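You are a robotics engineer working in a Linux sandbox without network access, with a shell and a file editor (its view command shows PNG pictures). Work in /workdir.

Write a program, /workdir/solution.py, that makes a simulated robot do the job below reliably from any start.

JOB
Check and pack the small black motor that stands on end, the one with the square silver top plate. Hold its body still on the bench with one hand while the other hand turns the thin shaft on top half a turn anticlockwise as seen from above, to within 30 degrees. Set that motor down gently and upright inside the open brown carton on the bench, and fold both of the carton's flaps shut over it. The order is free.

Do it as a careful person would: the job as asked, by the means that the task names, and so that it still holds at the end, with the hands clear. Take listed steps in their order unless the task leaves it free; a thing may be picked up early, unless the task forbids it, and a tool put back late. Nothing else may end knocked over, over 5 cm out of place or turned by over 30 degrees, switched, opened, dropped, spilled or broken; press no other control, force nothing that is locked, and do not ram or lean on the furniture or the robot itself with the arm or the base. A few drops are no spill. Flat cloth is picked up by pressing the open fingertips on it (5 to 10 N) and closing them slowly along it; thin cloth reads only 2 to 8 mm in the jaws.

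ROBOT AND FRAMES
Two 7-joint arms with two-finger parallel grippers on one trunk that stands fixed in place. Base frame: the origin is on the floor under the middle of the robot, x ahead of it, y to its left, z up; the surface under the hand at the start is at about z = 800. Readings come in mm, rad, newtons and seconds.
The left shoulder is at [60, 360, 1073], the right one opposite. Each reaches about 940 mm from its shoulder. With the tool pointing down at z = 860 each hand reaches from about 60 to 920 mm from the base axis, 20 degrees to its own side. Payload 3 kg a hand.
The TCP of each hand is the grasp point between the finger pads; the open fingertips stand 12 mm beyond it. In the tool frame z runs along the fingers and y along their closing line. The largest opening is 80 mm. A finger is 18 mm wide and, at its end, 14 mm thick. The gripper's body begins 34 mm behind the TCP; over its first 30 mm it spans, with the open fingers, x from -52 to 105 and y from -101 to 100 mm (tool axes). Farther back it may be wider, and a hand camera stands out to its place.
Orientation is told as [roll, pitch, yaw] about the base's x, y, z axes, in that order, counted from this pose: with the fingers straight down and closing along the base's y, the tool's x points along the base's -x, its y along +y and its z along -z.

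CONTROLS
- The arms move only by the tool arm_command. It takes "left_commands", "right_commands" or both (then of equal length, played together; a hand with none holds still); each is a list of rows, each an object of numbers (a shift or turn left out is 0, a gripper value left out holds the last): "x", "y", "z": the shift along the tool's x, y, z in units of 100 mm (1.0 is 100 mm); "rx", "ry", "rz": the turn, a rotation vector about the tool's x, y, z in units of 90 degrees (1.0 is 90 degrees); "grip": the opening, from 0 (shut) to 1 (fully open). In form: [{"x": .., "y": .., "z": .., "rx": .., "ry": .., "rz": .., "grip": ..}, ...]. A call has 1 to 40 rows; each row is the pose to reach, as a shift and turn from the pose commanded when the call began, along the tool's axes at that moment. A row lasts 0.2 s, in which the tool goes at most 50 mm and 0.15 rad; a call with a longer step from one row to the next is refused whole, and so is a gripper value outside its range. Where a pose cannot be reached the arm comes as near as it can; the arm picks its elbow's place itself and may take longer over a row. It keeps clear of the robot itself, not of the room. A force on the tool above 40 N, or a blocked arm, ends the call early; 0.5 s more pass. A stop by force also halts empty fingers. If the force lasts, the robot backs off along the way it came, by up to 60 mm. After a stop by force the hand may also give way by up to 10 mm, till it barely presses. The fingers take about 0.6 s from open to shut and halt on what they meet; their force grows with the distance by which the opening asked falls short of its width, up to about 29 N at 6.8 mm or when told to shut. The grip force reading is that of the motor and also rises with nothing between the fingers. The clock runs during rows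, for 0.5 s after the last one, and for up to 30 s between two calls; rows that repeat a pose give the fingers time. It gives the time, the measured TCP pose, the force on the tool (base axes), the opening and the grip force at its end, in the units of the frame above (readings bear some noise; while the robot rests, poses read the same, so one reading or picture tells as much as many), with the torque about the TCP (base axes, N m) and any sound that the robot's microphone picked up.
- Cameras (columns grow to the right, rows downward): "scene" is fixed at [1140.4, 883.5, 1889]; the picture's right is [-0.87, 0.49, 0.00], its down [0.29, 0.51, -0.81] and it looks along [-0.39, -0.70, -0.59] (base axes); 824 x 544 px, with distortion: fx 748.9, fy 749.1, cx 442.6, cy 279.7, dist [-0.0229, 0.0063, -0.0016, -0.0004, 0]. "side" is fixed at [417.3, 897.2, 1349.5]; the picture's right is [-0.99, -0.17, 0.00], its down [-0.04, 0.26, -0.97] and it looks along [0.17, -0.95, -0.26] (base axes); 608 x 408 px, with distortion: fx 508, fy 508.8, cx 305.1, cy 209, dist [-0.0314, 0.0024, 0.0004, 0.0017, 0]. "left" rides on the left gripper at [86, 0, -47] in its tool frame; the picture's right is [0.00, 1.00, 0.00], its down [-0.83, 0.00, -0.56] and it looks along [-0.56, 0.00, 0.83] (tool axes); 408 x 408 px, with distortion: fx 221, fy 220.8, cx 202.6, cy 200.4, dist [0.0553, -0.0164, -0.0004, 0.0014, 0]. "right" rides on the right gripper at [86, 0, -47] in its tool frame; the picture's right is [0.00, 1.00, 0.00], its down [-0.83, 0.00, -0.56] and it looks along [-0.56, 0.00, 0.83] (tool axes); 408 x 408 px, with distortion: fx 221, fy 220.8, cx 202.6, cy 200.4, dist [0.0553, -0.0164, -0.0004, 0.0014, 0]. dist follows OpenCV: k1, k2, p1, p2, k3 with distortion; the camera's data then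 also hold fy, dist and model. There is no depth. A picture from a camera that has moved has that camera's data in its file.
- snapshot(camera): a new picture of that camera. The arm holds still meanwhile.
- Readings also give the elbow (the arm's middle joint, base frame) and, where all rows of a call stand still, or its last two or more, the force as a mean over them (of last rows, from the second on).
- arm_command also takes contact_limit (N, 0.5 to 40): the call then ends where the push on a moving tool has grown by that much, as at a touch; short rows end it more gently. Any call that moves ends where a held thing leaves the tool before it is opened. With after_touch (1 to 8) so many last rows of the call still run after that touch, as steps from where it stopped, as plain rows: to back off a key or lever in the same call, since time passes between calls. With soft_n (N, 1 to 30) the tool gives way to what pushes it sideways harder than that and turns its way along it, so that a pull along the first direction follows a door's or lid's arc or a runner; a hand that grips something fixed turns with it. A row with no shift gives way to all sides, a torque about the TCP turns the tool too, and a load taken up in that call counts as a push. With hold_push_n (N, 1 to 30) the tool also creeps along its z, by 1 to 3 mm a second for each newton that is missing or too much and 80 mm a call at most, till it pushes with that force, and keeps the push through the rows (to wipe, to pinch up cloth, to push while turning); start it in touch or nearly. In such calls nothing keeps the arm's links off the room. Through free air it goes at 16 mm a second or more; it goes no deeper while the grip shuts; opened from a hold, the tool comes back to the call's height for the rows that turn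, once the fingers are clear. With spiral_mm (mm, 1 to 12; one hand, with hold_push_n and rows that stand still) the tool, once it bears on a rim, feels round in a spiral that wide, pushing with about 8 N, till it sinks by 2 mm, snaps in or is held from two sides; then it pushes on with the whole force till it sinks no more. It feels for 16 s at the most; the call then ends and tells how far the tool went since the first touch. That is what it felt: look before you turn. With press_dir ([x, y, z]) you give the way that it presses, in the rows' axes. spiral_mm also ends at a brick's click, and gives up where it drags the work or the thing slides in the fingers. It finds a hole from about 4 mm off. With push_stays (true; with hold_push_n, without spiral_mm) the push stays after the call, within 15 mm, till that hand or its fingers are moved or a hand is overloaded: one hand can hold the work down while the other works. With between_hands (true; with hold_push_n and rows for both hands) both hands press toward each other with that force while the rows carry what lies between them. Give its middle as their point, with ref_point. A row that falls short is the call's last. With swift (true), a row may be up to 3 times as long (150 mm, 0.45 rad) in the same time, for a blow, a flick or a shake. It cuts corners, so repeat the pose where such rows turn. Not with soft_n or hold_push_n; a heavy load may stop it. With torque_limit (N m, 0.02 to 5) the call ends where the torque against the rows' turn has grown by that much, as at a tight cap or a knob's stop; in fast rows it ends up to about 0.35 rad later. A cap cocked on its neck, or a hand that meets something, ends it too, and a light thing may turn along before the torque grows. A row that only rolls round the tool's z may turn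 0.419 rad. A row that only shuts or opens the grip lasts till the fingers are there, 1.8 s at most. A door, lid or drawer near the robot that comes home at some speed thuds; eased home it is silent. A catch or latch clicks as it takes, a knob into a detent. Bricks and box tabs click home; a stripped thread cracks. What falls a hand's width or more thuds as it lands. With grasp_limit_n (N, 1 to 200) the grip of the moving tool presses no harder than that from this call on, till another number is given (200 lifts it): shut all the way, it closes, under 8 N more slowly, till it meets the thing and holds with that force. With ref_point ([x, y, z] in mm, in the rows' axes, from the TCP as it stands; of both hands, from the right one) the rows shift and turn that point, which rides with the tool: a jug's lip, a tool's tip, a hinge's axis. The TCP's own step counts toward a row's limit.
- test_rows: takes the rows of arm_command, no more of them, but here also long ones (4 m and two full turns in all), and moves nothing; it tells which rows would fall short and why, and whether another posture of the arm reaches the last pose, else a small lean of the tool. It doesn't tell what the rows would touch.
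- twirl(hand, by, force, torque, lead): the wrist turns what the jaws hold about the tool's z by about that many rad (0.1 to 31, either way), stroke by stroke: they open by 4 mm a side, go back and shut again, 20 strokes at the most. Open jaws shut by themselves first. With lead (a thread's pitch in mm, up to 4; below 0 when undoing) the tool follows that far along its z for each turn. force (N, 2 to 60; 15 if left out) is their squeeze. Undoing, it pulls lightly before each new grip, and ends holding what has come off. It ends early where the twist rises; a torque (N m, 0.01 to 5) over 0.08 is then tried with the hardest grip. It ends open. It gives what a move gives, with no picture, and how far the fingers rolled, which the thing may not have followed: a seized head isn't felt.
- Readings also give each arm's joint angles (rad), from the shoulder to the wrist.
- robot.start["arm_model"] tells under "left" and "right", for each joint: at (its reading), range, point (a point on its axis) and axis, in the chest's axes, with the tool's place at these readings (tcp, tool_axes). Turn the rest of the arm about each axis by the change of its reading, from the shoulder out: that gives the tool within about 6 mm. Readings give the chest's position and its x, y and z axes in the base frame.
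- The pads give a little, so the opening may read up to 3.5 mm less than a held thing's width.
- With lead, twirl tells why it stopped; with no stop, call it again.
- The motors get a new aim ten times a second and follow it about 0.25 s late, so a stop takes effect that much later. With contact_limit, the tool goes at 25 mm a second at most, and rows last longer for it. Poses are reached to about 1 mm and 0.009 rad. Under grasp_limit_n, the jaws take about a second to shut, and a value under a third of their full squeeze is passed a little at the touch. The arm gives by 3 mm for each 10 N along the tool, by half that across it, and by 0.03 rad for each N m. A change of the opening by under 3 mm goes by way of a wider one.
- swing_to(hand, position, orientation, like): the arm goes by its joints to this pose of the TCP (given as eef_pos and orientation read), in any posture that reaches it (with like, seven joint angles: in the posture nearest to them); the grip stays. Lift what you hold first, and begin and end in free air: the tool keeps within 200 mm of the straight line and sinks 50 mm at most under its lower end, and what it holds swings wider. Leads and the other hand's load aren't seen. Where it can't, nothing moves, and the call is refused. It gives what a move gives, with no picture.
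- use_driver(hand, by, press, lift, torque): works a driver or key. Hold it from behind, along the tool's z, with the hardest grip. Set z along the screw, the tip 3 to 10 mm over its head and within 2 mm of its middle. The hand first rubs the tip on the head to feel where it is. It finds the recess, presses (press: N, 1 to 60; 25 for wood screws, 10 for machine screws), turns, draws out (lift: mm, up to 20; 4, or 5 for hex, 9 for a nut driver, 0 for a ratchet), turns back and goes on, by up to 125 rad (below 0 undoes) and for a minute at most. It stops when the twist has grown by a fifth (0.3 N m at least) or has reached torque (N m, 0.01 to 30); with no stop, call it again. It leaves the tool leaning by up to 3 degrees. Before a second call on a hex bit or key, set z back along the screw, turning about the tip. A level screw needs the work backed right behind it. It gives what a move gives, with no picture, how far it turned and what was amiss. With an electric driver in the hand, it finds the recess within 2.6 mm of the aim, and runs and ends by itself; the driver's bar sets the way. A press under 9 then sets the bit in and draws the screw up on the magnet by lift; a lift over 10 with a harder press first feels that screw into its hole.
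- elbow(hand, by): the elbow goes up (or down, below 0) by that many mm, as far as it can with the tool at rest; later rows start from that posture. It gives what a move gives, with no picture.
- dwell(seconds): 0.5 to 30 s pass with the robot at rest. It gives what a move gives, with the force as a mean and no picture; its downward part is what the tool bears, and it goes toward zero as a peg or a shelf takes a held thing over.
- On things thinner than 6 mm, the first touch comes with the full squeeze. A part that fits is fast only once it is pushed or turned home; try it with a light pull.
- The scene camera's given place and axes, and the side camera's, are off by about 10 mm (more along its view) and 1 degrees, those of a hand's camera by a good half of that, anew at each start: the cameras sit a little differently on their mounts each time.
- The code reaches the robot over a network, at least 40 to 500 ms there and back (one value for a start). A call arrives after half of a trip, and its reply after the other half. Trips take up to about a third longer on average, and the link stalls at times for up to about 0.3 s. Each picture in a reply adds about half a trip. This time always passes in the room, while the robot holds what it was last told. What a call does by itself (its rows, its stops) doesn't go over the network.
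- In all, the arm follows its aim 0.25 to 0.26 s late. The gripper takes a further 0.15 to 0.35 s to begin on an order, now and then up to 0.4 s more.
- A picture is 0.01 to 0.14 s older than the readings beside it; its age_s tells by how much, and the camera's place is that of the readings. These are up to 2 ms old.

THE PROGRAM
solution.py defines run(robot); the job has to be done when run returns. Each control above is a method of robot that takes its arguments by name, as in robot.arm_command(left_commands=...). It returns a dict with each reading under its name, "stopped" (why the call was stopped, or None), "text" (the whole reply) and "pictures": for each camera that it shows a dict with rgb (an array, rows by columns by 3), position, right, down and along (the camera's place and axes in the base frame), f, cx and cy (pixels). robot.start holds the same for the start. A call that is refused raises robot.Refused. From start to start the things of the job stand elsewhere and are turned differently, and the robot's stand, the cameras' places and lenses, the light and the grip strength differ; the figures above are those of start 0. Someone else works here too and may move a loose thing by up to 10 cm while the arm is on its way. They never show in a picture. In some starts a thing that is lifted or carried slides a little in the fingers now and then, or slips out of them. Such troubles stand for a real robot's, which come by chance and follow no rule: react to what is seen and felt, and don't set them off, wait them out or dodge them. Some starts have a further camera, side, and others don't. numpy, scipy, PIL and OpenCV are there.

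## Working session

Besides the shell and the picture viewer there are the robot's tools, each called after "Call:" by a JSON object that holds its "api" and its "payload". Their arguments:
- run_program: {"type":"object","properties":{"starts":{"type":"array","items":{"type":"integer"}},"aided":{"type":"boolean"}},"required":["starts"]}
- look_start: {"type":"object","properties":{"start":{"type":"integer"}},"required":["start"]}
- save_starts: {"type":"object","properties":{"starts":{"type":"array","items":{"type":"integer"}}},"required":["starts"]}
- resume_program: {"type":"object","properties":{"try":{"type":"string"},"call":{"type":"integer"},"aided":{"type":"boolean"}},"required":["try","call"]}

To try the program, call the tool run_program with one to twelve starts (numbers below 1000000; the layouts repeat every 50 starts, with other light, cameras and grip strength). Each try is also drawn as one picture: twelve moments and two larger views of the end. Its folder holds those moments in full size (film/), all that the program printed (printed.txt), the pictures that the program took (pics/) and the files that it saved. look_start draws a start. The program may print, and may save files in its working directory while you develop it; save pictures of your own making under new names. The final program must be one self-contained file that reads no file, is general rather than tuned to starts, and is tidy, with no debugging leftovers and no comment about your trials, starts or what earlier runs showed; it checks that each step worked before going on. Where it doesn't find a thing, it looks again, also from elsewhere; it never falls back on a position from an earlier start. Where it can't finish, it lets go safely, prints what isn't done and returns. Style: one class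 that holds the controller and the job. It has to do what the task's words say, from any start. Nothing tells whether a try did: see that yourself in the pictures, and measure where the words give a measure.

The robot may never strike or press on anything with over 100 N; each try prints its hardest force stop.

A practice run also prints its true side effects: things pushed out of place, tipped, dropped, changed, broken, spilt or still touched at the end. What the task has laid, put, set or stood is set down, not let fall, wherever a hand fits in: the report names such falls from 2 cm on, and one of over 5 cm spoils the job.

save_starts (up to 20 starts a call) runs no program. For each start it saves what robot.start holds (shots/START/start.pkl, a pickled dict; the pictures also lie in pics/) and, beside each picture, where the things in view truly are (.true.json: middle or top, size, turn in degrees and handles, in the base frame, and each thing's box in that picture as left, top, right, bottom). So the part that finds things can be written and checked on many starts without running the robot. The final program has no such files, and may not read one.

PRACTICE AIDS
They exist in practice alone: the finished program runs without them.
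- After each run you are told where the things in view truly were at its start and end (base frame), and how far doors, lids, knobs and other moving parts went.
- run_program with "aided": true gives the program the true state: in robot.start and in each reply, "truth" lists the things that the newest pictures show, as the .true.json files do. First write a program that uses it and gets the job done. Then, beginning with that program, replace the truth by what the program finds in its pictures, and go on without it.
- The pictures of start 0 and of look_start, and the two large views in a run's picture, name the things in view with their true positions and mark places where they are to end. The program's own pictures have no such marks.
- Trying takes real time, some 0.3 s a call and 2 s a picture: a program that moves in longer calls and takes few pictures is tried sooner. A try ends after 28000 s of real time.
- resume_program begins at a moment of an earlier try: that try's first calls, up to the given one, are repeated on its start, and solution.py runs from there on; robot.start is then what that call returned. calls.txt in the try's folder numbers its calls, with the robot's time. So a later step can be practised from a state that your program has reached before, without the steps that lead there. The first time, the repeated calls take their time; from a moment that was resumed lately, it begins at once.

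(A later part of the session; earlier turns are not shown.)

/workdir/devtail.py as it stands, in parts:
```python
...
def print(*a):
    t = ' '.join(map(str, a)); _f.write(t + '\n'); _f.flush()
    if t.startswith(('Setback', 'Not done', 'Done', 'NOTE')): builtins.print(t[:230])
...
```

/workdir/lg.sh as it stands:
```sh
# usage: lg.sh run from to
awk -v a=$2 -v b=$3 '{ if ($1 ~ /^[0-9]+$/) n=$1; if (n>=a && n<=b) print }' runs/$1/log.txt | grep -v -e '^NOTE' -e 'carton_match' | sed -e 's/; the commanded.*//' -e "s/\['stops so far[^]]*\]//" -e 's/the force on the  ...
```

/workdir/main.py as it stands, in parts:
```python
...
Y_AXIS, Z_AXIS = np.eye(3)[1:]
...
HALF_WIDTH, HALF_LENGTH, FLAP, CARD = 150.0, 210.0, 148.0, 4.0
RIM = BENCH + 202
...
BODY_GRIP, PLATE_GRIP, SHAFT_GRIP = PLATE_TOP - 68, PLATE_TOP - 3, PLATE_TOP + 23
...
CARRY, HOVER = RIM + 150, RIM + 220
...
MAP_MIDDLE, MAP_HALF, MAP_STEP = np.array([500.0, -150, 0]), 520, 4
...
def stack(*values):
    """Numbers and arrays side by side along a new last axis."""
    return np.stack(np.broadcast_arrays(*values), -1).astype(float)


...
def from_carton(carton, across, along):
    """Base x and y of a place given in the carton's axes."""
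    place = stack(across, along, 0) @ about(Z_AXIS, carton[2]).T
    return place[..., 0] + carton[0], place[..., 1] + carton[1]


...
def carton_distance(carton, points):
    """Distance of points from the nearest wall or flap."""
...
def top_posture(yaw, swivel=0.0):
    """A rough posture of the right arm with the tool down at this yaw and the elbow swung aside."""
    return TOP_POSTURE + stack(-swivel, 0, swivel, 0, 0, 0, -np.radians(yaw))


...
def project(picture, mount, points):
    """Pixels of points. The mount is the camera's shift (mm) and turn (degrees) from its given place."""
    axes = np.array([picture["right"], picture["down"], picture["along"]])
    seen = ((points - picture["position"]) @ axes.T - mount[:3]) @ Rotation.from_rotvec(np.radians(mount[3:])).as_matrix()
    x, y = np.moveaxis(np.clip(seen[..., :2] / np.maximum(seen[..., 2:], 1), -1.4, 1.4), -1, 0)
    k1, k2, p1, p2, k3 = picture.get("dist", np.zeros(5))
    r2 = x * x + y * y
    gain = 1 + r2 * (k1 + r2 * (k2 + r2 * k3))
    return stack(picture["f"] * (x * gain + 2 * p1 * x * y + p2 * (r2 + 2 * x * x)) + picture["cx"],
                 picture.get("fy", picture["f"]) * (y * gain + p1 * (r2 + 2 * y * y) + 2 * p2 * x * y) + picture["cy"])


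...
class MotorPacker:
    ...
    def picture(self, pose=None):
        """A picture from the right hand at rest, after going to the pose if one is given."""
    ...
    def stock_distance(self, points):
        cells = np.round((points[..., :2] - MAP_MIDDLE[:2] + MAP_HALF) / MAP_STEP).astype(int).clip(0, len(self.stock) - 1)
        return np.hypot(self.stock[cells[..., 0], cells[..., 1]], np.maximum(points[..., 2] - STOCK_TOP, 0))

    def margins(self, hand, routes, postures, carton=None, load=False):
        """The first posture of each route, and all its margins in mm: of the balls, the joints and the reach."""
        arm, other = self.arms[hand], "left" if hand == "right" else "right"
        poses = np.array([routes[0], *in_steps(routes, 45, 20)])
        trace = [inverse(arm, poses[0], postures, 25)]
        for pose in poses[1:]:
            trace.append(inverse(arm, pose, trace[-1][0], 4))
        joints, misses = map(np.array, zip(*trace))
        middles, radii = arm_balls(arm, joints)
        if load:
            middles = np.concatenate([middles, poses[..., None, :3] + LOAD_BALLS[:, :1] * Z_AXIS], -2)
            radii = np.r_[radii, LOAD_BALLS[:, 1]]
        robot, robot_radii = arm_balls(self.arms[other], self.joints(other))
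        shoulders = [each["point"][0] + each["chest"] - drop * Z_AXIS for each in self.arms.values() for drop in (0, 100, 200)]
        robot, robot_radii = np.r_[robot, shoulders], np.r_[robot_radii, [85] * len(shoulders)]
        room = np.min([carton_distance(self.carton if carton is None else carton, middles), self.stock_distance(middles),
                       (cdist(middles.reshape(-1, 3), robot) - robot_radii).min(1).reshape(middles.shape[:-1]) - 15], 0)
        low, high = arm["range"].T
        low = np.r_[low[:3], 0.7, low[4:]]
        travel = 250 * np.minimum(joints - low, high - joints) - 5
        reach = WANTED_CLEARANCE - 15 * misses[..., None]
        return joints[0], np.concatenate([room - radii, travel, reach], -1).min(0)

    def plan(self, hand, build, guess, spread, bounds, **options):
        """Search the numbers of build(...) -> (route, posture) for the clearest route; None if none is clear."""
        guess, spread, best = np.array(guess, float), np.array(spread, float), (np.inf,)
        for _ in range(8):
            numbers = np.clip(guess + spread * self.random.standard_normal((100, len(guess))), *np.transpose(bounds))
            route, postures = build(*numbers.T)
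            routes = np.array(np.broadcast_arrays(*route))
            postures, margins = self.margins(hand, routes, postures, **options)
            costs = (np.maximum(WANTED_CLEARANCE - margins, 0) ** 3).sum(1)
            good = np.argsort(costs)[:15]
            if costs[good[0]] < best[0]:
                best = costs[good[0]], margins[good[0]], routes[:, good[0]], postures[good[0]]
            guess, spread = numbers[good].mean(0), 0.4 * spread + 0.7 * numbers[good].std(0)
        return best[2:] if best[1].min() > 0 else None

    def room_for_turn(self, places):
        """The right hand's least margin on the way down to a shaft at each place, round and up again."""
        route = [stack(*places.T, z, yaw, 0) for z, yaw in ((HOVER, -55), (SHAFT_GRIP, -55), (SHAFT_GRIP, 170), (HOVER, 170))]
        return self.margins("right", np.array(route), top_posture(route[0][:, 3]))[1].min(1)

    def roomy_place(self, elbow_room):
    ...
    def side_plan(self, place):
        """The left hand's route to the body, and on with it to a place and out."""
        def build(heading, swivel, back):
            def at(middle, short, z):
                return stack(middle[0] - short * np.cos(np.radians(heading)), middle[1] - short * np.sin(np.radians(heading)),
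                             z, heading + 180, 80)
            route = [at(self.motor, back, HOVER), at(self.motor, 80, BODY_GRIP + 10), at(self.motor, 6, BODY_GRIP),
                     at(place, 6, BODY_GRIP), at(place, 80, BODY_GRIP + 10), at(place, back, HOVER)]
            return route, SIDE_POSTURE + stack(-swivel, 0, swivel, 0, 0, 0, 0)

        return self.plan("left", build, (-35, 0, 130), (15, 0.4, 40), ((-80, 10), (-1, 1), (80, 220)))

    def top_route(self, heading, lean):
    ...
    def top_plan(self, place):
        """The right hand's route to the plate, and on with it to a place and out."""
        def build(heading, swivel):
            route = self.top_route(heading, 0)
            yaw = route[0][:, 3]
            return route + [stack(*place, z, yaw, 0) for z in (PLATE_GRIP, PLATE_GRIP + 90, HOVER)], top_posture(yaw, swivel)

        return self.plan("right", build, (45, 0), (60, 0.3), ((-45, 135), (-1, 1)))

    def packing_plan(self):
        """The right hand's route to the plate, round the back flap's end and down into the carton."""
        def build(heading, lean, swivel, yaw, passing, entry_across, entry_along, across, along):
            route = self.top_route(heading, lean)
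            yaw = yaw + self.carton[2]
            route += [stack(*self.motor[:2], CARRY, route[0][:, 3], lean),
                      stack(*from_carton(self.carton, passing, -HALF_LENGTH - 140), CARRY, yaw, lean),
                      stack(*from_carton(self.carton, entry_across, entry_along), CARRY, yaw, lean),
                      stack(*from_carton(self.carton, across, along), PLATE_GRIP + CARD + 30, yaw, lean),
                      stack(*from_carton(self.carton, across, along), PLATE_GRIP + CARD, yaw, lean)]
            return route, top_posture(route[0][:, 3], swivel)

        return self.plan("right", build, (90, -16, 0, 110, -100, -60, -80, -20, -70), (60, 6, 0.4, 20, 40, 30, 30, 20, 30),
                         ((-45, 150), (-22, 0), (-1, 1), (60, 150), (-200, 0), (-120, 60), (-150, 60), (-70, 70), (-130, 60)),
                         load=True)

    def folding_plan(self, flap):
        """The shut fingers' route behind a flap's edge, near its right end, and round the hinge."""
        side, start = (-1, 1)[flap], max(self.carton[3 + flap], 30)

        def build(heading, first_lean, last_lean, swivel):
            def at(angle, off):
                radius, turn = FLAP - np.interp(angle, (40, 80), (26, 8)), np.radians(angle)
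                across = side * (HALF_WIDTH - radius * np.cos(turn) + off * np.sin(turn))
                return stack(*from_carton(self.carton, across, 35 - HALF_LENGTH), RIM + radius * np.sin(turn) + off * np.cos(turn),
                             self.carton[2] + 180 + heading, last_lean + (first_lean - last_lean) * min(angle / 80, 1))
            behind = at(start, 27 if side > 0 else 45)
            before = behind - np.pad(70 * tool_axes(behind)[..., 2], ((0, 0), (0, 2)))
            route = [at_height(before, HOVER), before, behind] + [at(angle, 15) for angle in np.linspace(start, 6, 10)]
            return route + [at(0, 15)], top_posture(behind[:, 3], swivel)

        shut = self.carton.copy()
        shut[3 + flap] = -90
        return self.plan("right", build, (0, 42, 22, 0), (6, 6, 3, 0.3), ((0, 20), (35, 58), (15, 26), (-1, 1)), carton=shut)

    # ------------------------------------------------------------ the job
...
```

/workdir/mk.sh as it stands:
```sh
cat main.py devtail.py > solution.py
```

```bash
cd /workdir && python3 - <<'E'
s=open('main.py').read()
def rep(a,b):
    global s
    assert s.count(a)==1,(s.count(a),a); s=s.replace(a,b)
rep("""    seen = ((points - picture["position"]) @ axes.T - mount[:3]) @ Rotation.from_rotvec(np.radians(mount[3:])).as_matrix()
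""","""    turn = Rotation.from_rotvec(np.radians(mount[3:])).as_matrix()
    seen = ((points - picture["position"]) @ axes.T - mount[:3]) @ turn
""")
rep("""        cells = np.round((points[..., :2] - MAP_MIDDLE[:2] + MAP_HALF) / MAP_STEP).astype(int).clip(0, len(self.stock) - 1)
""","""        cells = np.round((points[..., :2] - MAP_MIDDLE[:2] + MAP_HALF) / MAP_STEP).astype(int)
        cells = cells.clip(0, len(self.stock) - 1)
""")
rep("""        shoulders = [each["point"][0] + each["chest"] - drop * Z_AXIS for each in self.arms.values() for drop in (0, 100, 200)]
""","""        shoulders = [each["point"][0] + each["chest"] - drop * Z_AXIS
                     for each in self.arms.values() for drop in (0, 100, 200)]
""")
rep("""        room = np.min([carton_distance(self.carton if carton is None else carton, middles), self.stock_distance(middles),
                       (cdist(middles.reshape(-1, 3), robot) - robot_radii).min(1).reshape(middles.shape[:-1]) - 15], 0)
""","""        from_robot = (cdist(middles.reshape(-1, 3), robot) - robot_radii).min(1).reshape(middles.shape[:-1])
        room = np.min([carton_distance(self.carton if carton is None else carton, middles),
                       self.stock_distance(middles), from_robot - 15], 0)
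""")
rep("""        route = [stack(*places.T, z, yaw, 0) for z, yaw in ((HOVER, -55), (SHAFT_GRIP, -55), (SHAFT_GRIP, 170), (HOVER, 170))]
""","""        route = [stack(*places.T, z, yaw, 0)
                 for z, yaw in ((HOVER, -55), (SHAFT_GRIP, -55), (SHAFT_GRIP, 170), (HOVER, 170))]
""")
rep("""                return stack(middle[0] - short * np.cos(np.radians(heading)), middle[1] - short * np.sin(np.radians(heading)),
                             z, heading + 180, 80)
""","""                turn = np.radians(heading)
                return stack(middle[0] - short * np.cos(turn), middle[1] - short * np.sin(turn), z, heading + 180, 80)
""")
rep("""            return route + [stack(*place, z, yaw, 0) for z in (PLATE_GRIP, PLATE_GRIP + 90, HOVER)], top_posture(yaw, swivel)
""","""            route += [stack(*place, z, yaw, 0) for z in (PLATE_GRIP, PLATE_GRIP + 90, HOVER)]
            return route, top_posture(yaw, swivel)
""")
rep("""        return self.plan("right", build, (90, -16, 0, 110, -100, -60, -80, -20, -70), (60, 6, 0.4, 20, 40, 30, 30, 20, 30),
                         ((-45, 150), (-22, 0), (-1, 1), (60, 150), (-200, 0), (-120, 60), (-150, 60), (-70, 70), (-130, 60)),
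                         load=True)
""","""        return self.plan("right", build, load=True, ranges=[
            (90, 60, -45, 150), (-16, 6, -22, 0), (0, 0.4, -1, 1), (110, 20, 60, 150), (-100, 40, -200, 0),
            (-60, 30, -120, 60), (-80, 30, -150, 60), (-20, 20, -70, 70), (-70, 30, -130, 60)])
""")
rep("""                return stack(*from_carton(self.carton, across, 35 - HALF_LENGTH), RIM + radius * np.sin(turn) + off * np.cos(turn),
                             self.carton[2] + 180 + heading, last_lean + (first_lean - last_lean) * min(angle / 80, 1))
""","""                z = RIM + radius * np.sin(turn) + off * np.cos(turn)
                lean = last_lean + (first_lean - last_lean) * min(angle / 80, 1)
                return stack(*from_carton(self.carton, across, 35 - HALF_LENGTH), z, self.carton[2] + 180 + heading, lean)
""")
rep("""        return self.plan("right", build, (0, 42, 22, 0), (6, 6, 3, 0.3), ((0, 20), (35, 58), (15, 26), (-1, 1)), carton=shut)
""","""        return self.plan("right", build, [(0, 6, 0, 20), (42, 6, 35, 58), (22, 3, 15, 26), (0, 0.3, -1, 1)], carton=shut)
""")
rep("""        return self.plan("left", build, (-35, 0, 130), (15, 0.4, 40), ((-80, 10), (-1, 1), (80, 220)))
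""","""        return self.plan("left", build, [(-35, 15, -80, 10), (0, 0.4, -1, 1), (130, 40, 80, 220)])
""")
rep("""        return self.plan("right", build, (45, 0), (60, 0.3), ((-45, 135), (-1, 1)))
""","""        return self.plan("right", build, [(45, 60, -45, 135), (0, 0.3, -1, 1)])
""")
rep('''    def plan(self, hand, build, guess, spread, bounds, **options):
        """Search the numbers of build(...) -> (route, posture) for the clearest route; None if none is clear."""
        guess, spread, best = np.array(guess, float), np.array(spread, float), (np.inf,)
        for _ in range(8):
            numbers = np.clip(guess + spread * self.random.standard_normal((100, len(guess))), *np.transpose(bounds))
''','''    def plan(self, hand, build, ranges, **options):
        """The clearest (route, posture) that build(numbers) gives; None if none is clear.

        Each number is searched in its range: (first guess, spread, least, most).
        """
        guess, spread, least, most = np.array(ranges, float).T
        best = (np.inf,)
        for _ in range(8):
            numbers = np.clip(guess + spread * self.random.standard_normal((100, len(guess))), least, most)
''')
rep("""        return self.plan("right", build, load=True, ranges=[
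            (90, 60, -45, 150), (-16, 6, -22, 0), (0, 0.4, -1, 1), (110, 20, 60, 150), (-100, 40, -200, 0),
            (-60, 30, -120, 60), (-80, 30, -150, 60), (-20, 20, -70, 70), (-70, 30, -130, 60)])
""","""        ranges = [(90, 60, -45, 150), (-16, 6, -22, 0), (0, 0.4, -1, 1), (110, 20, 60, 150), (-100, 40, -200, 0),
                  (-60, 30, -120, 60), (-80, 30, -150, 60), (-20, 20, -70, 70), (-70, 30, -130, 60)]
        return self.plan("right", build, ranges, load=True)
""")
rep("""                return stack(*from_carton(self.carton, across, 35 - HALF_LENGTH), z, self.carton[2] + 180 + heading, lean)
""","""                x, y = from_carton(self.carton, across, 35 - HALF_LENGTH)
                return stack(x, y, z, self.carton[2] + 180 + heading, lean)
""")
rep("""        return self.plan("right", build, [(0, 6, 0, 20), (42, 6, 35, 58), (22, 3, 15, 26), (0, 0.3, -1, 1)], carton=shut)
""","""        ranges = [(0, 6, 0, 20), (42, 6, 35, 58), (22, 3, 15, 26), (0, 0.3, -1, 1)]
        return self.plan("right", build, ranges, carton=shut)
""")
open('main.py','w').write(s)
E
awk 'length>120{print FILENAME": "FNR": "length": "$0}' main.py
python3 - <<'E'
import ast,re
src=open('/workdir/main.py').read()
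t=ast.parse(src)
names=set()
for n in ast.walk(t):
    if isinstance(n,ast.FunctionDef): names.add(n.name)
    if isinstance(n,ast.Name) and isinstance(n.ctx,ast.Store): names.add(n.id)
    if isinstance(n,ast.alias): names.add(n.asname or n.name)
for k in sorted(names):
    if len(re.findall(r'\b'+k+r'\b',src))<2: print('once',k)
E
cat off.py | head -80; sh mk.sh
```

```text
once __init__
# offline planning check on known layouts
import sys, pickle, json, glob, time, numpy as np
from main import *
import main
def layout(s):
    d=pickle.load(open(f'shots/{s}/start.pkl','rb')); th={}
    for f in glob.glob(f'shots/{s}/pics/*.true.json'):
        for t in json.load(open(f))['things']: th[t['name']]=t
    m=th['black motor']; c=th['open carton'].get('top') or th['open carton']['centre']
    return d,np.array([*m['centre'][:2],m['yaw']%90]),np.array([c[0],c[1],-12,120,80.])
class R: pass
def setup(d,motor,carton):
    r=R(); r.start=dict(d); j=MotorPacker(r); j.motor=motor; j.carton=carton
    o=carton[:2]-[770,30]; j.edge=(352+o[0],0); P=grid(MAP_MIDDLE,MAP_HALF,MAP_STEP)[...,:2]-o; x,y=P[...,0],P[...,1]
    bl=((x>354)&(y<-422))|((x>354)&(x<528)&(y>106))|((x>536)&(y<-240))
    j.stock=cv2.distanceTransform((~bl).astype(np.uint8),cv2.DIST_L2,5)*MAP_STEP
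    put(j,"left",PARK,PARK_POSTURE); return j
def put(j,h,pose,q):
    q,miss=inverse(j.arms[h],pose,q,40); j.reading[h+'_joint angles']=q; return q,miss
def show(j,h,r,**k):
    if not r: return 'NONE'
    m=j.margins(h,r[0][:,None],r[1][None],**k)[1][0]; o=np.argsort(m)[:3]; return ' '.join(f'{i}:{m[i]:.0f}' for i in o)
if __name__=='__main__':
    np.set_printoptions(precision=2,suppress=True,linewidth=200)
    for s in map(int,sys.argv[1:]):
        t=time.time(); d,motor,carton=layout(s); j=setup(d,motor,carton)
        room=j.room_for_turn(motor[None,:2])[0]; place=j.roomy_place(75) if room<=12 else motor[:2]
        put(j,'right',j.watch_pose(),top_posture(90))
        r=j.side_plan(place); out=f'{s} room {room:.0f} shift {place-motor[:2]} side [{show(j,"left",r)}] {r and r[0][0,3].round()-180}'
        if not r: place=j.roomy_place(90); out+=f' top [{show(j,"right",j.top_plan(place))}]'
        j.motor[:2]=place; r=j.packing_plan(); out+=f' pack [{show(j,"right",r,load=True)}] {r and (r[0][0,3:].round(),r[0][-1,3].round())}'
        for f in (0,1):
            r=j.folding_plan(f); c=j.carton.copy(); c[3+f]=-90; out+=f' fold [{show(j,"right",r,carton=c)}]'; j.carton[3+f]=0
        print(out,round(time.time()-t,1),flush=True)
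```

```bash
cd /workdir && python3 off.py 0 4 19 33
```

```text
0 room 35 shift [0. 0.] side [42:35 0:38 10:45] -26.0 pack [37:24 35:25 36:32] (array([ -4., -16.]), np.float64(112.0)) fold [1:6 3:25 42:35] fold [1:6 0:19 3:25] 3.4
4 room 35 shift [0. 0.] side [42:35 10:65 17:72] -13.0 pack [28:15 17:16 27:16] (array([ 44., -22.]), np.float64(105.0)) fold [1:6 3:25 42:35] fold [1:6 0:19 3:25] 3.6
19 room -32 shift [-64. -76.] side [42:35 30:47 1:52] -14.0 pack [37:24 26:35 45:35] (array([ 66., -18.]), np.float64(115.0)) fold [1:6 3:25 42:35] fold [1:6 0:19 3:25] 3.9
33 room 35 shift [0. 0.] side [42:35 39:35 1:38] -45.0 pack [37:24 27:30 28:31] (array([ 35., -19.]), np.float64(115.0)) fold [1:6 3:25 42:35] fold [1:6 0:19 3:25] 3.6
```

Call:
{"api": "run_program", "payload": {"starts": [101,103,105,107,108,110], "aided": true}}

```text
start 101: the program ran to its end; ended at 587 s after 275 calls; force stops 0; side effects: none; picture: runs/021_start101/film.png
truly, at the start (base frame, mm): black motor middle [445.0, -240.0, 862.0], turned -140.0 degrees; black motor shaft middle [445.0, -240.0, 940.0], turned to -0.0 degrees (shut 0.0, open 360.0); open carton top [770.0, -20.0, 804.0], turned 78.0 degrees; open carton back flap middle [587.0, 19.0, 1066.0], turned to 120.1 degrees (shut 0.0, open 190.0); open carton front flap middle [905.0, -49.0, 1075.0], turned to 80.0 degrees (shut 0.0, open 190.0)
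truly, at the end (base frame, mm): black motor middle [742.0, -44.0, 866.0], turned -66.0 degrees; black motor shaft middle [742.0, -44.0, 944.0], turned to 189.9 degrees (shut 0.0, open 360.0); open carton top [770.0, -20.0, 804.0], turned 78.0 degrees; open carton back flap middle [696.0, -4.0, 1002.0], turned to -0.0 degrees (shut 0.0, open 190.0); open carton front flap middle [844.0, -36.0, 1002.0], turned to -0.0 degrees (shut 0.0, open 190.0)
truly, parts that move: black motor shaft turns from 0 (shut) to 360 (open) degrees: -0 at the start, -0 to 190.2 on the way, 189.9 at the end; open carton back flap turns from 0 (shut) to 190 (open) degrees: 120.1 at the start, -0 to 120.3 on the way, -0 at the end; open carton front flap turns from 0 (shut) to 190 (open) degrees: 80 at the start, -0 to 80 on the way, -0 at the end
Setback: the carried motor touches something.
NOTE 151 ['stopped in row 7 (right hand): the held thing left the tool; the commanded pose is now the measured one']
Setback: the right hand was stopped: stopped in row 7 (right hand): the held thing left the tool; the commanded pose is now the measured one.
Done: the shaft is turned, the motor stands in the carton and the flaps are shut.

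start 103: the program ran to its end; ended at 472 s after 214 calls; force stops 0; side effects: none; picture: runs/021_start103/film.png
truly, at the start (base frame, mm): black motor middle [351.0, -246.0, 862.0], turned 64.0 degrees; black motor shaft middle [351.0, -246.0, 940.0], turned to 0.0 degrees (shut 0.0, open 360.0); open carton top [670.0, 130.0, 804.0], turned 78.0 degrees; open carton back flap middle [487.0, 169.0, 1066.0], turned to 120.1 degrees (shut 0.0, open 190.0); open carton front flap middle [805.0, 101.0, 1075.0], turned to 80.0 degrees (shut 0.0, open 190.0); brake motor middle [523.0, -188.0, 849.0], turned -1.0 degrees
truly, at the end (base frame, mm): black motor middle [645.0, 135.0, 866.0], turned 23.0 degrees; open carton top [670.0, 130.0, 804.0], turned 78.0 degrees; open carton back flap middle [596.0, 146.0, 1002.0], turned to -0.0 degrees (shut 0.0, open 190.0); open carton front flap middle [744.0, 114.0, 1002.0], turned to -0.0 degrees (shut 0.0, open 190.0); brake motor middle [530.0, -296.0, 849.0], turned -3.0 degrees; brake motor middle [341.0, -370.0, 849.0], turned -180.0 degrees; brake motor middle [525.0, -404.0, 849.0], turned 1.0 degrees
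truly, parts that move: black motor shaft turns from 0 (shut) to 360 (open) degrees: 0 at the start, 0 to 181.3 on the way, 181.3 at the end; open carton back flap turns from 0 (shut) to 190 (open) degrees: 120.1 at the start, -0 to 120.2 on the way, -0 at the end; open carton front flap turns from 0 (shut) to 190 (open) degrees: 80 at the start, -0 to 80 on the way, -0 at the end
Setback: the right hand was stopped: stopped in row 17 (right hand): the force on the tool changed by as much as was asked; the commanded pose now lies on the row's line, as far along as the tool got.
Done: the shaft is turned, the motor stands in the carton and the flaps are shut.

start 105: the program ran to its end; ended at 572 s after 224 calls; force stops 0; side effects: none; picture: runs/021_start105/film.png
truly, at the start (base frame, mm): black motor middle [434.0, -291.0, 862.0], turned 7.0 degrees; black motor shaft middle [434.0, -291.0, 940.0], turned to 0.0 degrees (shut 0.0, open 360.0); open carton top [770.0, 30.0, 804.0], turned 78.0 degrees; open carton back flap middle [587.0, 69.0, 1066.0], turned to 120.1 degrees (shut 0.0, open 190.0); open carton front flap middle [905.0, 1.0, 1075.0], turned to 80.0 degrees (shut 0.0, open 190.0)
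truly, at the end (base frame, mm): black motor middle [741.0, -18.0, 866.0], turned 121.0 degrees; black motor shaft middle [741.0, -18.0, 944.0], turned to 174.7 degrees (shut 0.0, open 360.0); open carton top [770.0, 30.0, 804.0], turned 78.0 degrees; open carton back flap middle [696.0, 46.0, 1002.0], turned to -0.0 degrees (shut 0.0, open 190.0); open carton front flap middle [844.0, 14.0, 1002.0], turned to -0.0 degrees (shut 0.0, open 190.0)
truly, parts that move: black motor shaft turns from 0 (shut) to 360 (open) degrees: 0 at the start, -0.3 to 174.7 on the way, 174.7 at the end; open carton back flap turns from 0 (shut) to 190 (open) degrees: 120.1 at the start, -0 to 120.3 on the way, -0 at the end; open carton front flap turns from 0 (shut) to 190 (open) degrees: 80 at the start, -0 to 80 on the way, -0 at the end
NOTE 98 ['heard: thud', 'stopped in row 8 (right hand): the held thing left the tool; the commanded pose is now the measured one']
Setback: the right hand was stopped: stopped in row 8 (right hand): the held thing left the tool; the commanded pose is now the measured one.
Done: the shaft is turned, the motor stands in the carton and the flaps are shut.

start 107: the program ran to its end; ended at 545 s after 218 calls; force stops 0; side effects: none; picture: runs/021_start107/film.png
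truly, at the start (base frame, mm): black motor middle [465.0, -311.0, 862.0], turned -18.0 degrees; black motor shaft middle [465.0, -311.0, 940.0], turned to 0.0 degrees (shut 0.0, open 360.0); open carton top [820.0, 80.0, 804.0], turned 78.0 degrees; open carton back flap middle [637.0, 119.0, 1066.0], turned to 120.1 degrees (shut 0.0, open 190.0); open carton front flap middle [955.0, 51.0, 1075.0], turned to 80.0 degrees (shut 0.0, open 190.0)
truly, at the end (base frame, mm): black motor middle [773.0, 18.0, 866.0], turned 14.0 degrees; black motor shaft middle [773.0, 18.0, 944.0], turned to 178.5 degrees (shut 0.0, open 360.0); open carton back flap middle [746.0, 96.0, 1002.0], turned to -0.0 degrees (shut 0.0, open 190.0); open carton front flap middle [894.0, 64.0, 1002.0], turned to -0.0 degrees (shut 0.0, open 190.0)
truly, parts that move: black motor shaft turns from 0 (shut) to 360 (open) degrees: 0 at the start, -0.5 to 178.7 on the way, 178.5 at the end; open carton back flap turns from 0 (shut) to 190 (open) degrees: 120.1 at the start, -0 to 120.3 on the way, -0 at the end; open carton front flap turns from 0 (shut) to 190 (open) degrees: 80 at the start, -0 to 80 on the way, -0 at the end
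Setback: the right hand was stopped: stopped in row 17 (right hand): the force on the tool changed by as much as was asked; the commanded pose now lies on the row's line, as far along as the tool got.
Done: the shaft is turned, the motor stands in the carton and the flaps are shut.

start 108: the program ran to its end; ended at 553 s after 238 calls; force stops 0; side effects: none; picture: runs/021_start108/film.png
truly, at the start (base frame, mm): black motor middle [456.0, -220.0, 862.0], turned -93.0 degrees; black motor shaft middle [456.0, -220.0, 940.0], turned to 0.0 degrees (shut 0.0, open 360.0); open carton top [770.0, 30.0, 804.0], turned 78.0 degrees; open carton back flap middle [587.0, 69.0, 1066.0], turned to 120.1 degrees (shut 0.0, open 190.0); open carton front flap middle [905.0, 1.0, 1075.0], turned to 80.0 degrees (shut 0.0, open 190.0)
truly, at the end (base frame, mm): black motor middle [736.0, -6.0, 866.0], turned -70.0 degrees; black motor shaft middle [736.0, -6.0, 944.0], turned to 189.0 degrees (shut 0.0, open 360.0); open carton back flap middle [696.0, 46.0, 1002.0], turned to -0.0 degrees (shut 0.0, open 190.0); open carton front flap middle [844.0, 14.0, 1002.0], turned to -0.0 degrees (shut 0.0, open 190.0)
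truly, parts that move: black motor shaft turns from 0 (shut) to 360 (open) degrees: 0 at the start, 0 to 189 on the way, 189 at the end; open carton back flap turns from 0 (shut) to 190 (open) degrees: 120.1 at the start, -0 to 120.3 on the way, -0 at the end; open carton front flap turns from 0 (shut) to 190 (open) degrees: 80 at the start, -0 to 80 on the way, -0 at the end
Done: the shaft is turned, the motor stands in the carton and the flaps are shut.

start 110: the program ran to its end; ended at 427 s after 185 calls; force stops 0; side effects: none; picture: runs/021_start110/film.png
truly, at the start (base frame, mm): black motor middle [413.0, -249.0, 862.0], turned 79.0 degrees; black motor shaft middle [413.0, -249.0, 940.0], turned to -0.0 degrees (shut 0.0, open 360.0); open carton top [770.0, 30.0, 804.0], turned 78.0 degrees; open carton back flap middle [587.0, 69.0, 1066.0], turned to 120.1 degrees (shut 0.0, open 190.0); open carton front flap middle [905.0, 1.0, 1075.0], turned to 80.0 degrees (shut 0.0, open 190.0)
truly, at the end (base frame, mm): black motor middle [747.0, -20.0, 866.0], turned 116.0 degrees; black motor shaft middle [747.0, -20.0, 944.0], turned to 194.4 degrees (shut 0.0, open 360.0); open carton top [770.0, 30.0, 804.0], turned 78.0 degrees; open carton back flap middle [696.0, 46.0, 1002.0], turned to -0.0 degrees (shut 0.0, open 190.0); open carton front flap middle [844.0, 14.0, 1002.0], turned to -0.0 degrees (shut 0.0, open 190.0)
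truly, parts that move: black motor shaft turns from 0 (shut) to 360 (open) degrees: -0 at the start, -0 to 194.4 on the way, 194.4 at the end; open carton back flap turns from 0 (shut) to 190 (open) degrees: 120.1 at the start, -0 to 120.3 on the way, -0 at the end; open carton front flap turns from 0 (shut) to 190 (open) degrees: 80 at the start, -0 to 80 on the way, -0 at the end
Done: the shaft is turned, the motor stands in the carton and the flaps are shut.
```

```bash
cd /workdir && ls runs | tail -8; for r in 021_start101 021_start103 021_start105 021_start107; do echo == $r; grep -n -B8 -A10 '^Setback' runs/$r/log.txt | grep -v -e 'NOTE' -e carton_match | sed -e 's/; the commanded.*//' -e "s/\['stops so far[^]]*\]//" -e 's/the force on the tool changed by as much as was asked/TOUCH/' -e 's/, / /g' -e 's/arm_c //' -e 's/q \[[^]]*\]//' | cut -c1-210; done
```

```text
019_start2
020_start89
021_start101
021_start103
021_start105
021_start107
021_start108
021_start110
== 021_start101
69-45 dwell [0.02 -0.02 -0.1] [-0.08 -0.09 -0.17] [0.02 0.02 -0.02] 
70-46 snap 11 [445.0 -240.0 862.0] -140.0 [770.0 -20.0 900.0] 78.0
71-    plate_in_place (np.True_ [0.4 0.3 0.4 0.6])
72-47 l 92.0 [438.8 -237.3 856.6] [-0.002 1.396 2.745] F [0.1 0.7 0.5] T [-0.17 -0.21 0.13] gap 62.9   
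73-48 l 94.0 [438.3 -237.3 867.9] [-0.002 1.395 2.744] F [-0.6 -0.1 -11.2] T [0.02 0.04 0.02] gap 62.9   
74-49 dwell [-0.15 0.13 -11.73] [-0.14 0.02 0.22] [-0.03 0.02 -0.03] 
75-50 l 97.3 [435.6 -262.7 869.5] [0.007 1.398 2.751] F [-0.8 -0.6 -0.6] T [0.04 0.02 0.0] gap 66.1  6 ["stopped in row 7 (left hand): TOUCH
76-51 l 98.3 [435.0 -264.0 869.8] [-0.014 1.398 2.73] F [0.6 -0.6 0.9] T [0.15 0.2 -0.11] gap 62.8  6 ["stopped in row 2 (left hand): TOUCH
77:Setback: the carried motor touches something.
78-52 dwell [-0.69 -2.48 0.3] [0.06 -0.02 -0.36] [0.0 0.0 -0.02] 
79-53 l 101.0 [435.9 -263.2 869.1] [-0.012 1.398 2.73] F [-0.2 0.0 0.6] T [-0.03 0.0 0.0] gap 79.7   
80-54 l 102.6 [366.6 -235.9 870.2] [-0.012 1.398 2.732] F [0.7 -0.3 0.6] T [0.0 0.02 0.0] gap 79.7   
81-55 l 107.1 [323.8 -217.0 1220.6] [-0.014 1.396 2.729] F [-0.4 -0.1 -0.4] T [0.0 0.0 0.0] gap 79.7   
82-56 swing l 110.1 [559.5 349.9 1349.7] [0.019 1.394 -2.512] F [0.7 -0.4 -0.6] T [0.0 0.02 0.0] gap 79.7   
83-57 r 111.2 [483.5 -390.0 1222.7] [0.0 0.0 1.571] F [0.3 0.3 0.6] T [0.02 -0.02 -0.02] gap 79.9   
84-58 swing r 113.7 [399.4 -250.2 1329.7] [0.002 0.597 -3.138] F [-0.3 0.1 0.1] T [-0.01 -0.02 0.02] gap 79.9   
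85-59 dwell [0.26 -0.29 -0.02] [0.05 -0.07 0.06] [0.02 0.0 -0.03] 
86-60 snap 12 [442.0 -267.0 862.0] -141.0 [770.0 -20.0 804.0] 78.0
87-61 r 118.1 [690.0 -39.7 1367.3] [0.002 0.592 3.142] F [-0.1 0.5 0.0] T [0.01 0.04 0.0] gap 79.9   
--
219-146 snap 31 [442.0 -266.0 862.0] -142.0 [770.0 -20.0 900.0] 78.0
220-    plate_in_place (np.True_ [0.9 0.9 0.8 0.9])
221-147 r 300.4 [440.6 -265.1 922.3] [0.0 -0.262 0.668] F [0.3 -0.7 0.4] T [0.0 0.01 0.02] gap 80.2  4 
222-148 r 302.8 [441.1 -265.7 922.5] [0.001 -0.263 0.666] F [2.6 -3.0 0.3] T [-0.03 -0.05 -0.01] gap 65.8   
223-149 r 304.8 [440.2 -265.4 933.3] [0.002 -0.258 0.667] F [0.7 0.4 -11.4] T [-0.02 -0.03 -0.01] gap 65.8   
224-150 dwell [-0.14 -0.16 0.14] [-0.16 -0.1 -11.41] [-0.03 0.01 -0.03] 
225-151 r 308.0 [440.7 -264.9 1043.6] [-0.007 -0.258 0.667] F [-1.0 0.3 0.5] T [0.01 -0.03 -0.02] gap 0.1   ['stopped in row 7 (right hand): the held thing left the tool
227:Setback: the right hand was stopped: stopped in row 7 (right hand): the held thing left the tool
228-152 r 309.1 [441.1 -265.6 1042.9] [0.0 -0.261 0.665] F [-0.7 0.5 -0.3] T [0.04 0.03 0.01] gap 0.1   
229-153 r 311.7 [439.6 -265.9 1222.0] [0.0 -0.261 0.665] F [0.4 0.1 0.0] T [0.01 -0.06 -0.01] gap 0.1   
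230-154 r 313.4 [439.7 -265.9 1221.8] [0.0 -0.261 0.665] F [-0.4 0.3 0.0] T [0.01 0.01 0.0] gap 79.6   
231-155 swing r 317.0 [399.9 -249.7 1330.5] [0.0 0.593 3.139] F [1.0 0.9 0.2] T [0.01 -0.01 0.02] gap 79.6   
232-156 dwell [-0.21 -0.12 0.04] [0.17 -0.15 -0.16] [0.02 -0.02 -0.01] 
233-157 snap 32 [442.0 -269.0 862.0] -142.0 [770.0 -20.0 804.0] 78.0
234-158 r 321.4 [689.7 -39.5 1371.8] [0.0 0.599 -3.138] F [-0.4 -0.3 0.1] T [0.0 -0.02 0.0] gap 79.6   
235-159 dwell [0.0 -0.01 0.07] [-0.26 0.25 0.02] [0.0 -0.02 0.01] 
236-160 snap 33 [442.0 -269.0 862.0] -142.0 [770.0 -20.0 804.0] 78.0
237-161 r 325.8 [551.9 -177.3 1322.9] [0.002 0.145 1.908] F [0.0 0.1 -0.6] T [-0.04 0.01 -0.03] gap 79.6   
== 021_start103
132-84 swing r 181.8 [349.9 -246.4 1222.3] [0.005 -0.157 2.683] F [-0.2 0.0 0.4] T [-0.01 0.01 0.01] gap 79.7   
133-85 r 182.9 [349.9 -246.5 1222.2] [0.005 -0.157 2.681] F [0.1 -0.2 0.1] T [-0.04 -0.03 0.0] gap 79.7   
134-86 r 188.1 [350.3 -246.1 1115.0] [-0.007 -0.157 2.683] F [-0.5 0.7 0.0] T [0.0 0.0 0.04] gap 79.7  6 
135-87 r 193.2 [349.5 -246.4 1010.9] [0.003 -0.157 2.681] F [0.1 -0.1 0.4] T [0.04 0.01 0.03] gap 79.7  6 
136-88 dwell [-0.35 0.05 -0.32] [0.09 0.1 -0.04] [0.0 -0.02 -0.01] 
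137-89 snap 19 [351.0 -246.0 862.0] 64.0 [670.0 130.0 804.0] 78.0
138-    plate_in_place (np.True_ [1.0 1.0 0.7 0.7])
139-90 r 198.5 [351.3 -245.5 938.3] [-0.003 -0.15 2.683] F [-0.2 0.4 1.2] T [-0.01 -0.03 0.04] gap 79.7  4 ["stopped in row 17 (right hand): TOUCH
140:Setback: the right hand was stopped: stopped in row 17 (right hand): TOUCH
141-91 r 200.2 [349.0 -247.3 1011.6] [0.004 -0.157 2.681] F [-0.3 0.2 0.1] T [-0.02 -0.01 0.0] gap 79.7   
142-92 r 203.2 [350.6 -246.8 1222.0] [-0.003 -0.159 2.689] F [-0.3 -1.5 -0.6] T [0.02 0.03 0.0] gap 79.7   
143-93 r 204.2 [350.7 -246.7 1222.0] [-0.003 -0.16 2.689] F [0.1 -0.3 0.3] T [0.01 -0.02 0.01] gap 79.7   
144-94 swing r 205.8 [400.2 -250.2 1329.7] [-0.003 0.59 -3.14] F [0.2 0.6 0.1] T [0.0 -0.03 -0.02] gap 79.7   
145-95 dwell [0.08 -0.23 0.11] [0.18 -0.11 -0.12] [-0.04 -0.01 0.03] 
146-96 snap 20 [356.0 -185.0 862.0] 62.0 [670.0 130.0 804.0] 78.0
147-97 r 210.0 [690.2 -40.2 1369.3] [0.004 0.593 -3.14] F [0.0 0.1 -0.4] T [-0.04 0.01 -0.03] gap 79.7   
148-98 dwell [-0.19 -0.16 0.01] [-0.11 0.01 -0.06] [0.01 -0.02 -0.02] 
149-99 snap 21 [356.0 -185.0 862.0] 62.0 [670.0 130.0 804.0] 78.0
150-100 r 214.3 [552.7 -177.1 1322.4] [-0.003 0.143 1.902] F [0.4 -0.3 0.6] T [-0.03 -0.02 0.01] gap 79.7   
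== 021_start105
141-92 r 230.1 [432.7 -292.4 922.8] [0.004 -0.388 1.682] F [0.0 0.1 0.5] T [0.0 0.01 0.02] gap 79.8  4 
142-93 r 231.6 [433.0 -289.8 921.7] [-0.009 -0.382 1.688] F [1.3 -0.2 0.3] T [-0.01 0.0 0.01] gap 79.8  4 
143-94 r 233.9 [433.7 -289.7 921.9] [-0.004 -0.38 1.686] F [0.8 -0.2 -0.1] T [-0.01 0.05 0.01] gap 66.2   
144-95 r 236.3 [434.0 -288.2 935.1] [0.0 -0.382 1.686] F [0.4 0.8 -11.6] T [0.04 0.01 -0.01] gap 66.2   
145-96 dwell [0.07 0.12 0.04] [0.28 0.05 -11.55] [0.0 0.01 0.02] 
146-97 r 241.2 [434.5 -290.9 1151.8] [0.004 -0.382 1.684] F [-0.6 0.4 -11.6] T [0.02 -0.03 0.0] gap 66.2   
147-98 r 243.7 [542.7 -292.5 1150.6] [0.005 -0.382 1.785] F [-0.1 -0.6 -0.6] T [0.05 0.09 0.04] gap 0.0   ['heard: thud' 'stopped in row 8 (right hand): the held thing left the tool
149:Setback: the right hand was stopped: stopped in row 8 (right hand): the held thing left the tool
150-99 r 246.1 [431.8 -288.6 1154.5] [0.0 -0.382 1.688] F [0.5 -0.2 0.3] T [0.02 -0.01 -0.02] gap 0.0   
151-100 r 247.5 [433.2 -290.1 1154.4] [0.0 -0.382 1.688] F [0.1 -0.2 0.0] T [0.02 0.02 0.0] gap 0.0   
152-101 r 249.5 [433.4 -293.0 1218.5] [0.0 -0.389 1.686] F [0.3 -0.3 0.3] T [-0.02 -0.04 0.03] gap 0.0   
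153-102 r 251.7 [433.5 -293.3 1218.4] [0.0 -0.389 1.684] F [0.6 -0.3 0.5] T [0.02 0.05 0.02] gap 80.0   
154-103 swing r 254.3 [399.6 -250.0 1330.5] [0.004 0.592 -3.14] F [0.0 0.0 0.5] T [0.02 -0.01 0.01] gap 80.0   
155-104 dwell [0.28 0.26 -0.23] [0.07 -0.05 -0.25] [0.01 -0.04 0.01] 
156-105 snap 20 [475.0 -289.0 862.0] 8.0 [770.0 30.0 804.0] 78.0
157-106 r 260.0 [688.9 -38.2 1371.3] [0.0 0.595 -3.138] F [-0.3 -0.9 0.9] T [0.01 -0.01 0.01] gap 80.0   
158-107 dwell [-0.13 0.03 0.28] [-0.03 0.25 0.23] [0.01 0.02 -0.02] 
159-108 snap 21 [475.0 -289.0 862.0] 8.0 [770.0 30.0 804.0] 78.0
== 021_start107
133-85 swing r 209.0 [465.8 -309.3 1222.0] [0.0 -0.382 1.264] F [-0.5 0.8 0.3] T [0.01 0.02 0.01] gap 79.8   
134-86 r 210.3 [465.8 -309.4 1222.1] [0.0 -0.382 1.262] F [1.3 0.1 0.5] T [0.0 0.01 0.03] gap 79.8   
135-87 r 215.9 [467.8 -309.0 1113.4] [0.0 -0.377 1.262] F [-0.9 -0.5 -0.4] T [0.03 -0.04 0.0] gap 79.8  6 
136-88 r 221.2 [466.3 -309.6 1014.0] [-0.002 -0.382 1.264] F [0.6 -0.3 0.9] T [0.0 -0.01 0.0] gap 79.8  6 
137-89 dwell [0.05 -0.12 0.17] [-0.04 -0.09 0.06] [0.0 0.01 -0.01] 
138-90 snap 19 [465.0 -310.0 862.0] -18.0 [820.0 80.0 804.0] 78.0
139-    plate_in_place (np.True_ [0.5 0.3 0.5 0.5])
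140-91 r 227.8 [465.7 -312.0 936.6] [-0.002 -0.374 1.262] F [0.0 -0.6 1.0] T [-0.05 -0.04 -0.02] gap 79.7  4 ["stopped in row 17 (right hand): TOUCH
141:Setback: the right hand was stopped: stopped in row 17 (right hand): TOUCH
142-92 r 229.7 [467.3 -307.6 1012.0] [0.002 -0.379 1.26] F [0.0 0.6 -0.5] T [0.03 0.01 -0.01] gap 79.8   
143-93 r 233.0 [464.7 -311.5 1224.3] [0.002 -0.379 1.262] F [-0.2 -0.2 0.2] T [-0.01 0.02 0.02] gap 79.8   
144-94 r 234.4 [464.7 -311.5 1224.2] [0.002 -0.379 1.262] F [1.0 0.1 0.4] T [0.02 0.03 -0.03] gap 79.8   
145-95 swing r 237.4 [399.9 -250.6 1330.1] [-0.002 0.595 3.14] F [-0.1 0.1 -0.4] T [-0.02 0.0 0.0] gap 79.8   
146-96 dwell [0.26 -0.09 0.16] [-0.13 -0.22 0.25] [0.01 -0.01 -0.02] 
147-97 snap 20 [530.0 -294.0 862.0] -22.0 [820.0 80.0 804.0] 78.0
148-98 r 242.8 [689.3 -41.6 1370.3] [0.004 0.593 3.142] F [-0.2 0.0 -0.4] T [0.0 0.01 0.02] gap 79.8   
149-99 dwell [0.11 -0.33 -0.04] [-0.34 -0.1 -0.39] [-0.01 -0.05 -0.01] 
150-100 snap 21 [530.0 -294.0 862.0] -22.0 [820.0 80.0 804.0] 78.0
151-101 r 248.3 [554.0 -175.8 1322.2] [-0.002 0.141 1.911] F [-1.8 -0.1 -1.1] T [0.02 -0.02 0.0] gap 79.8   
```

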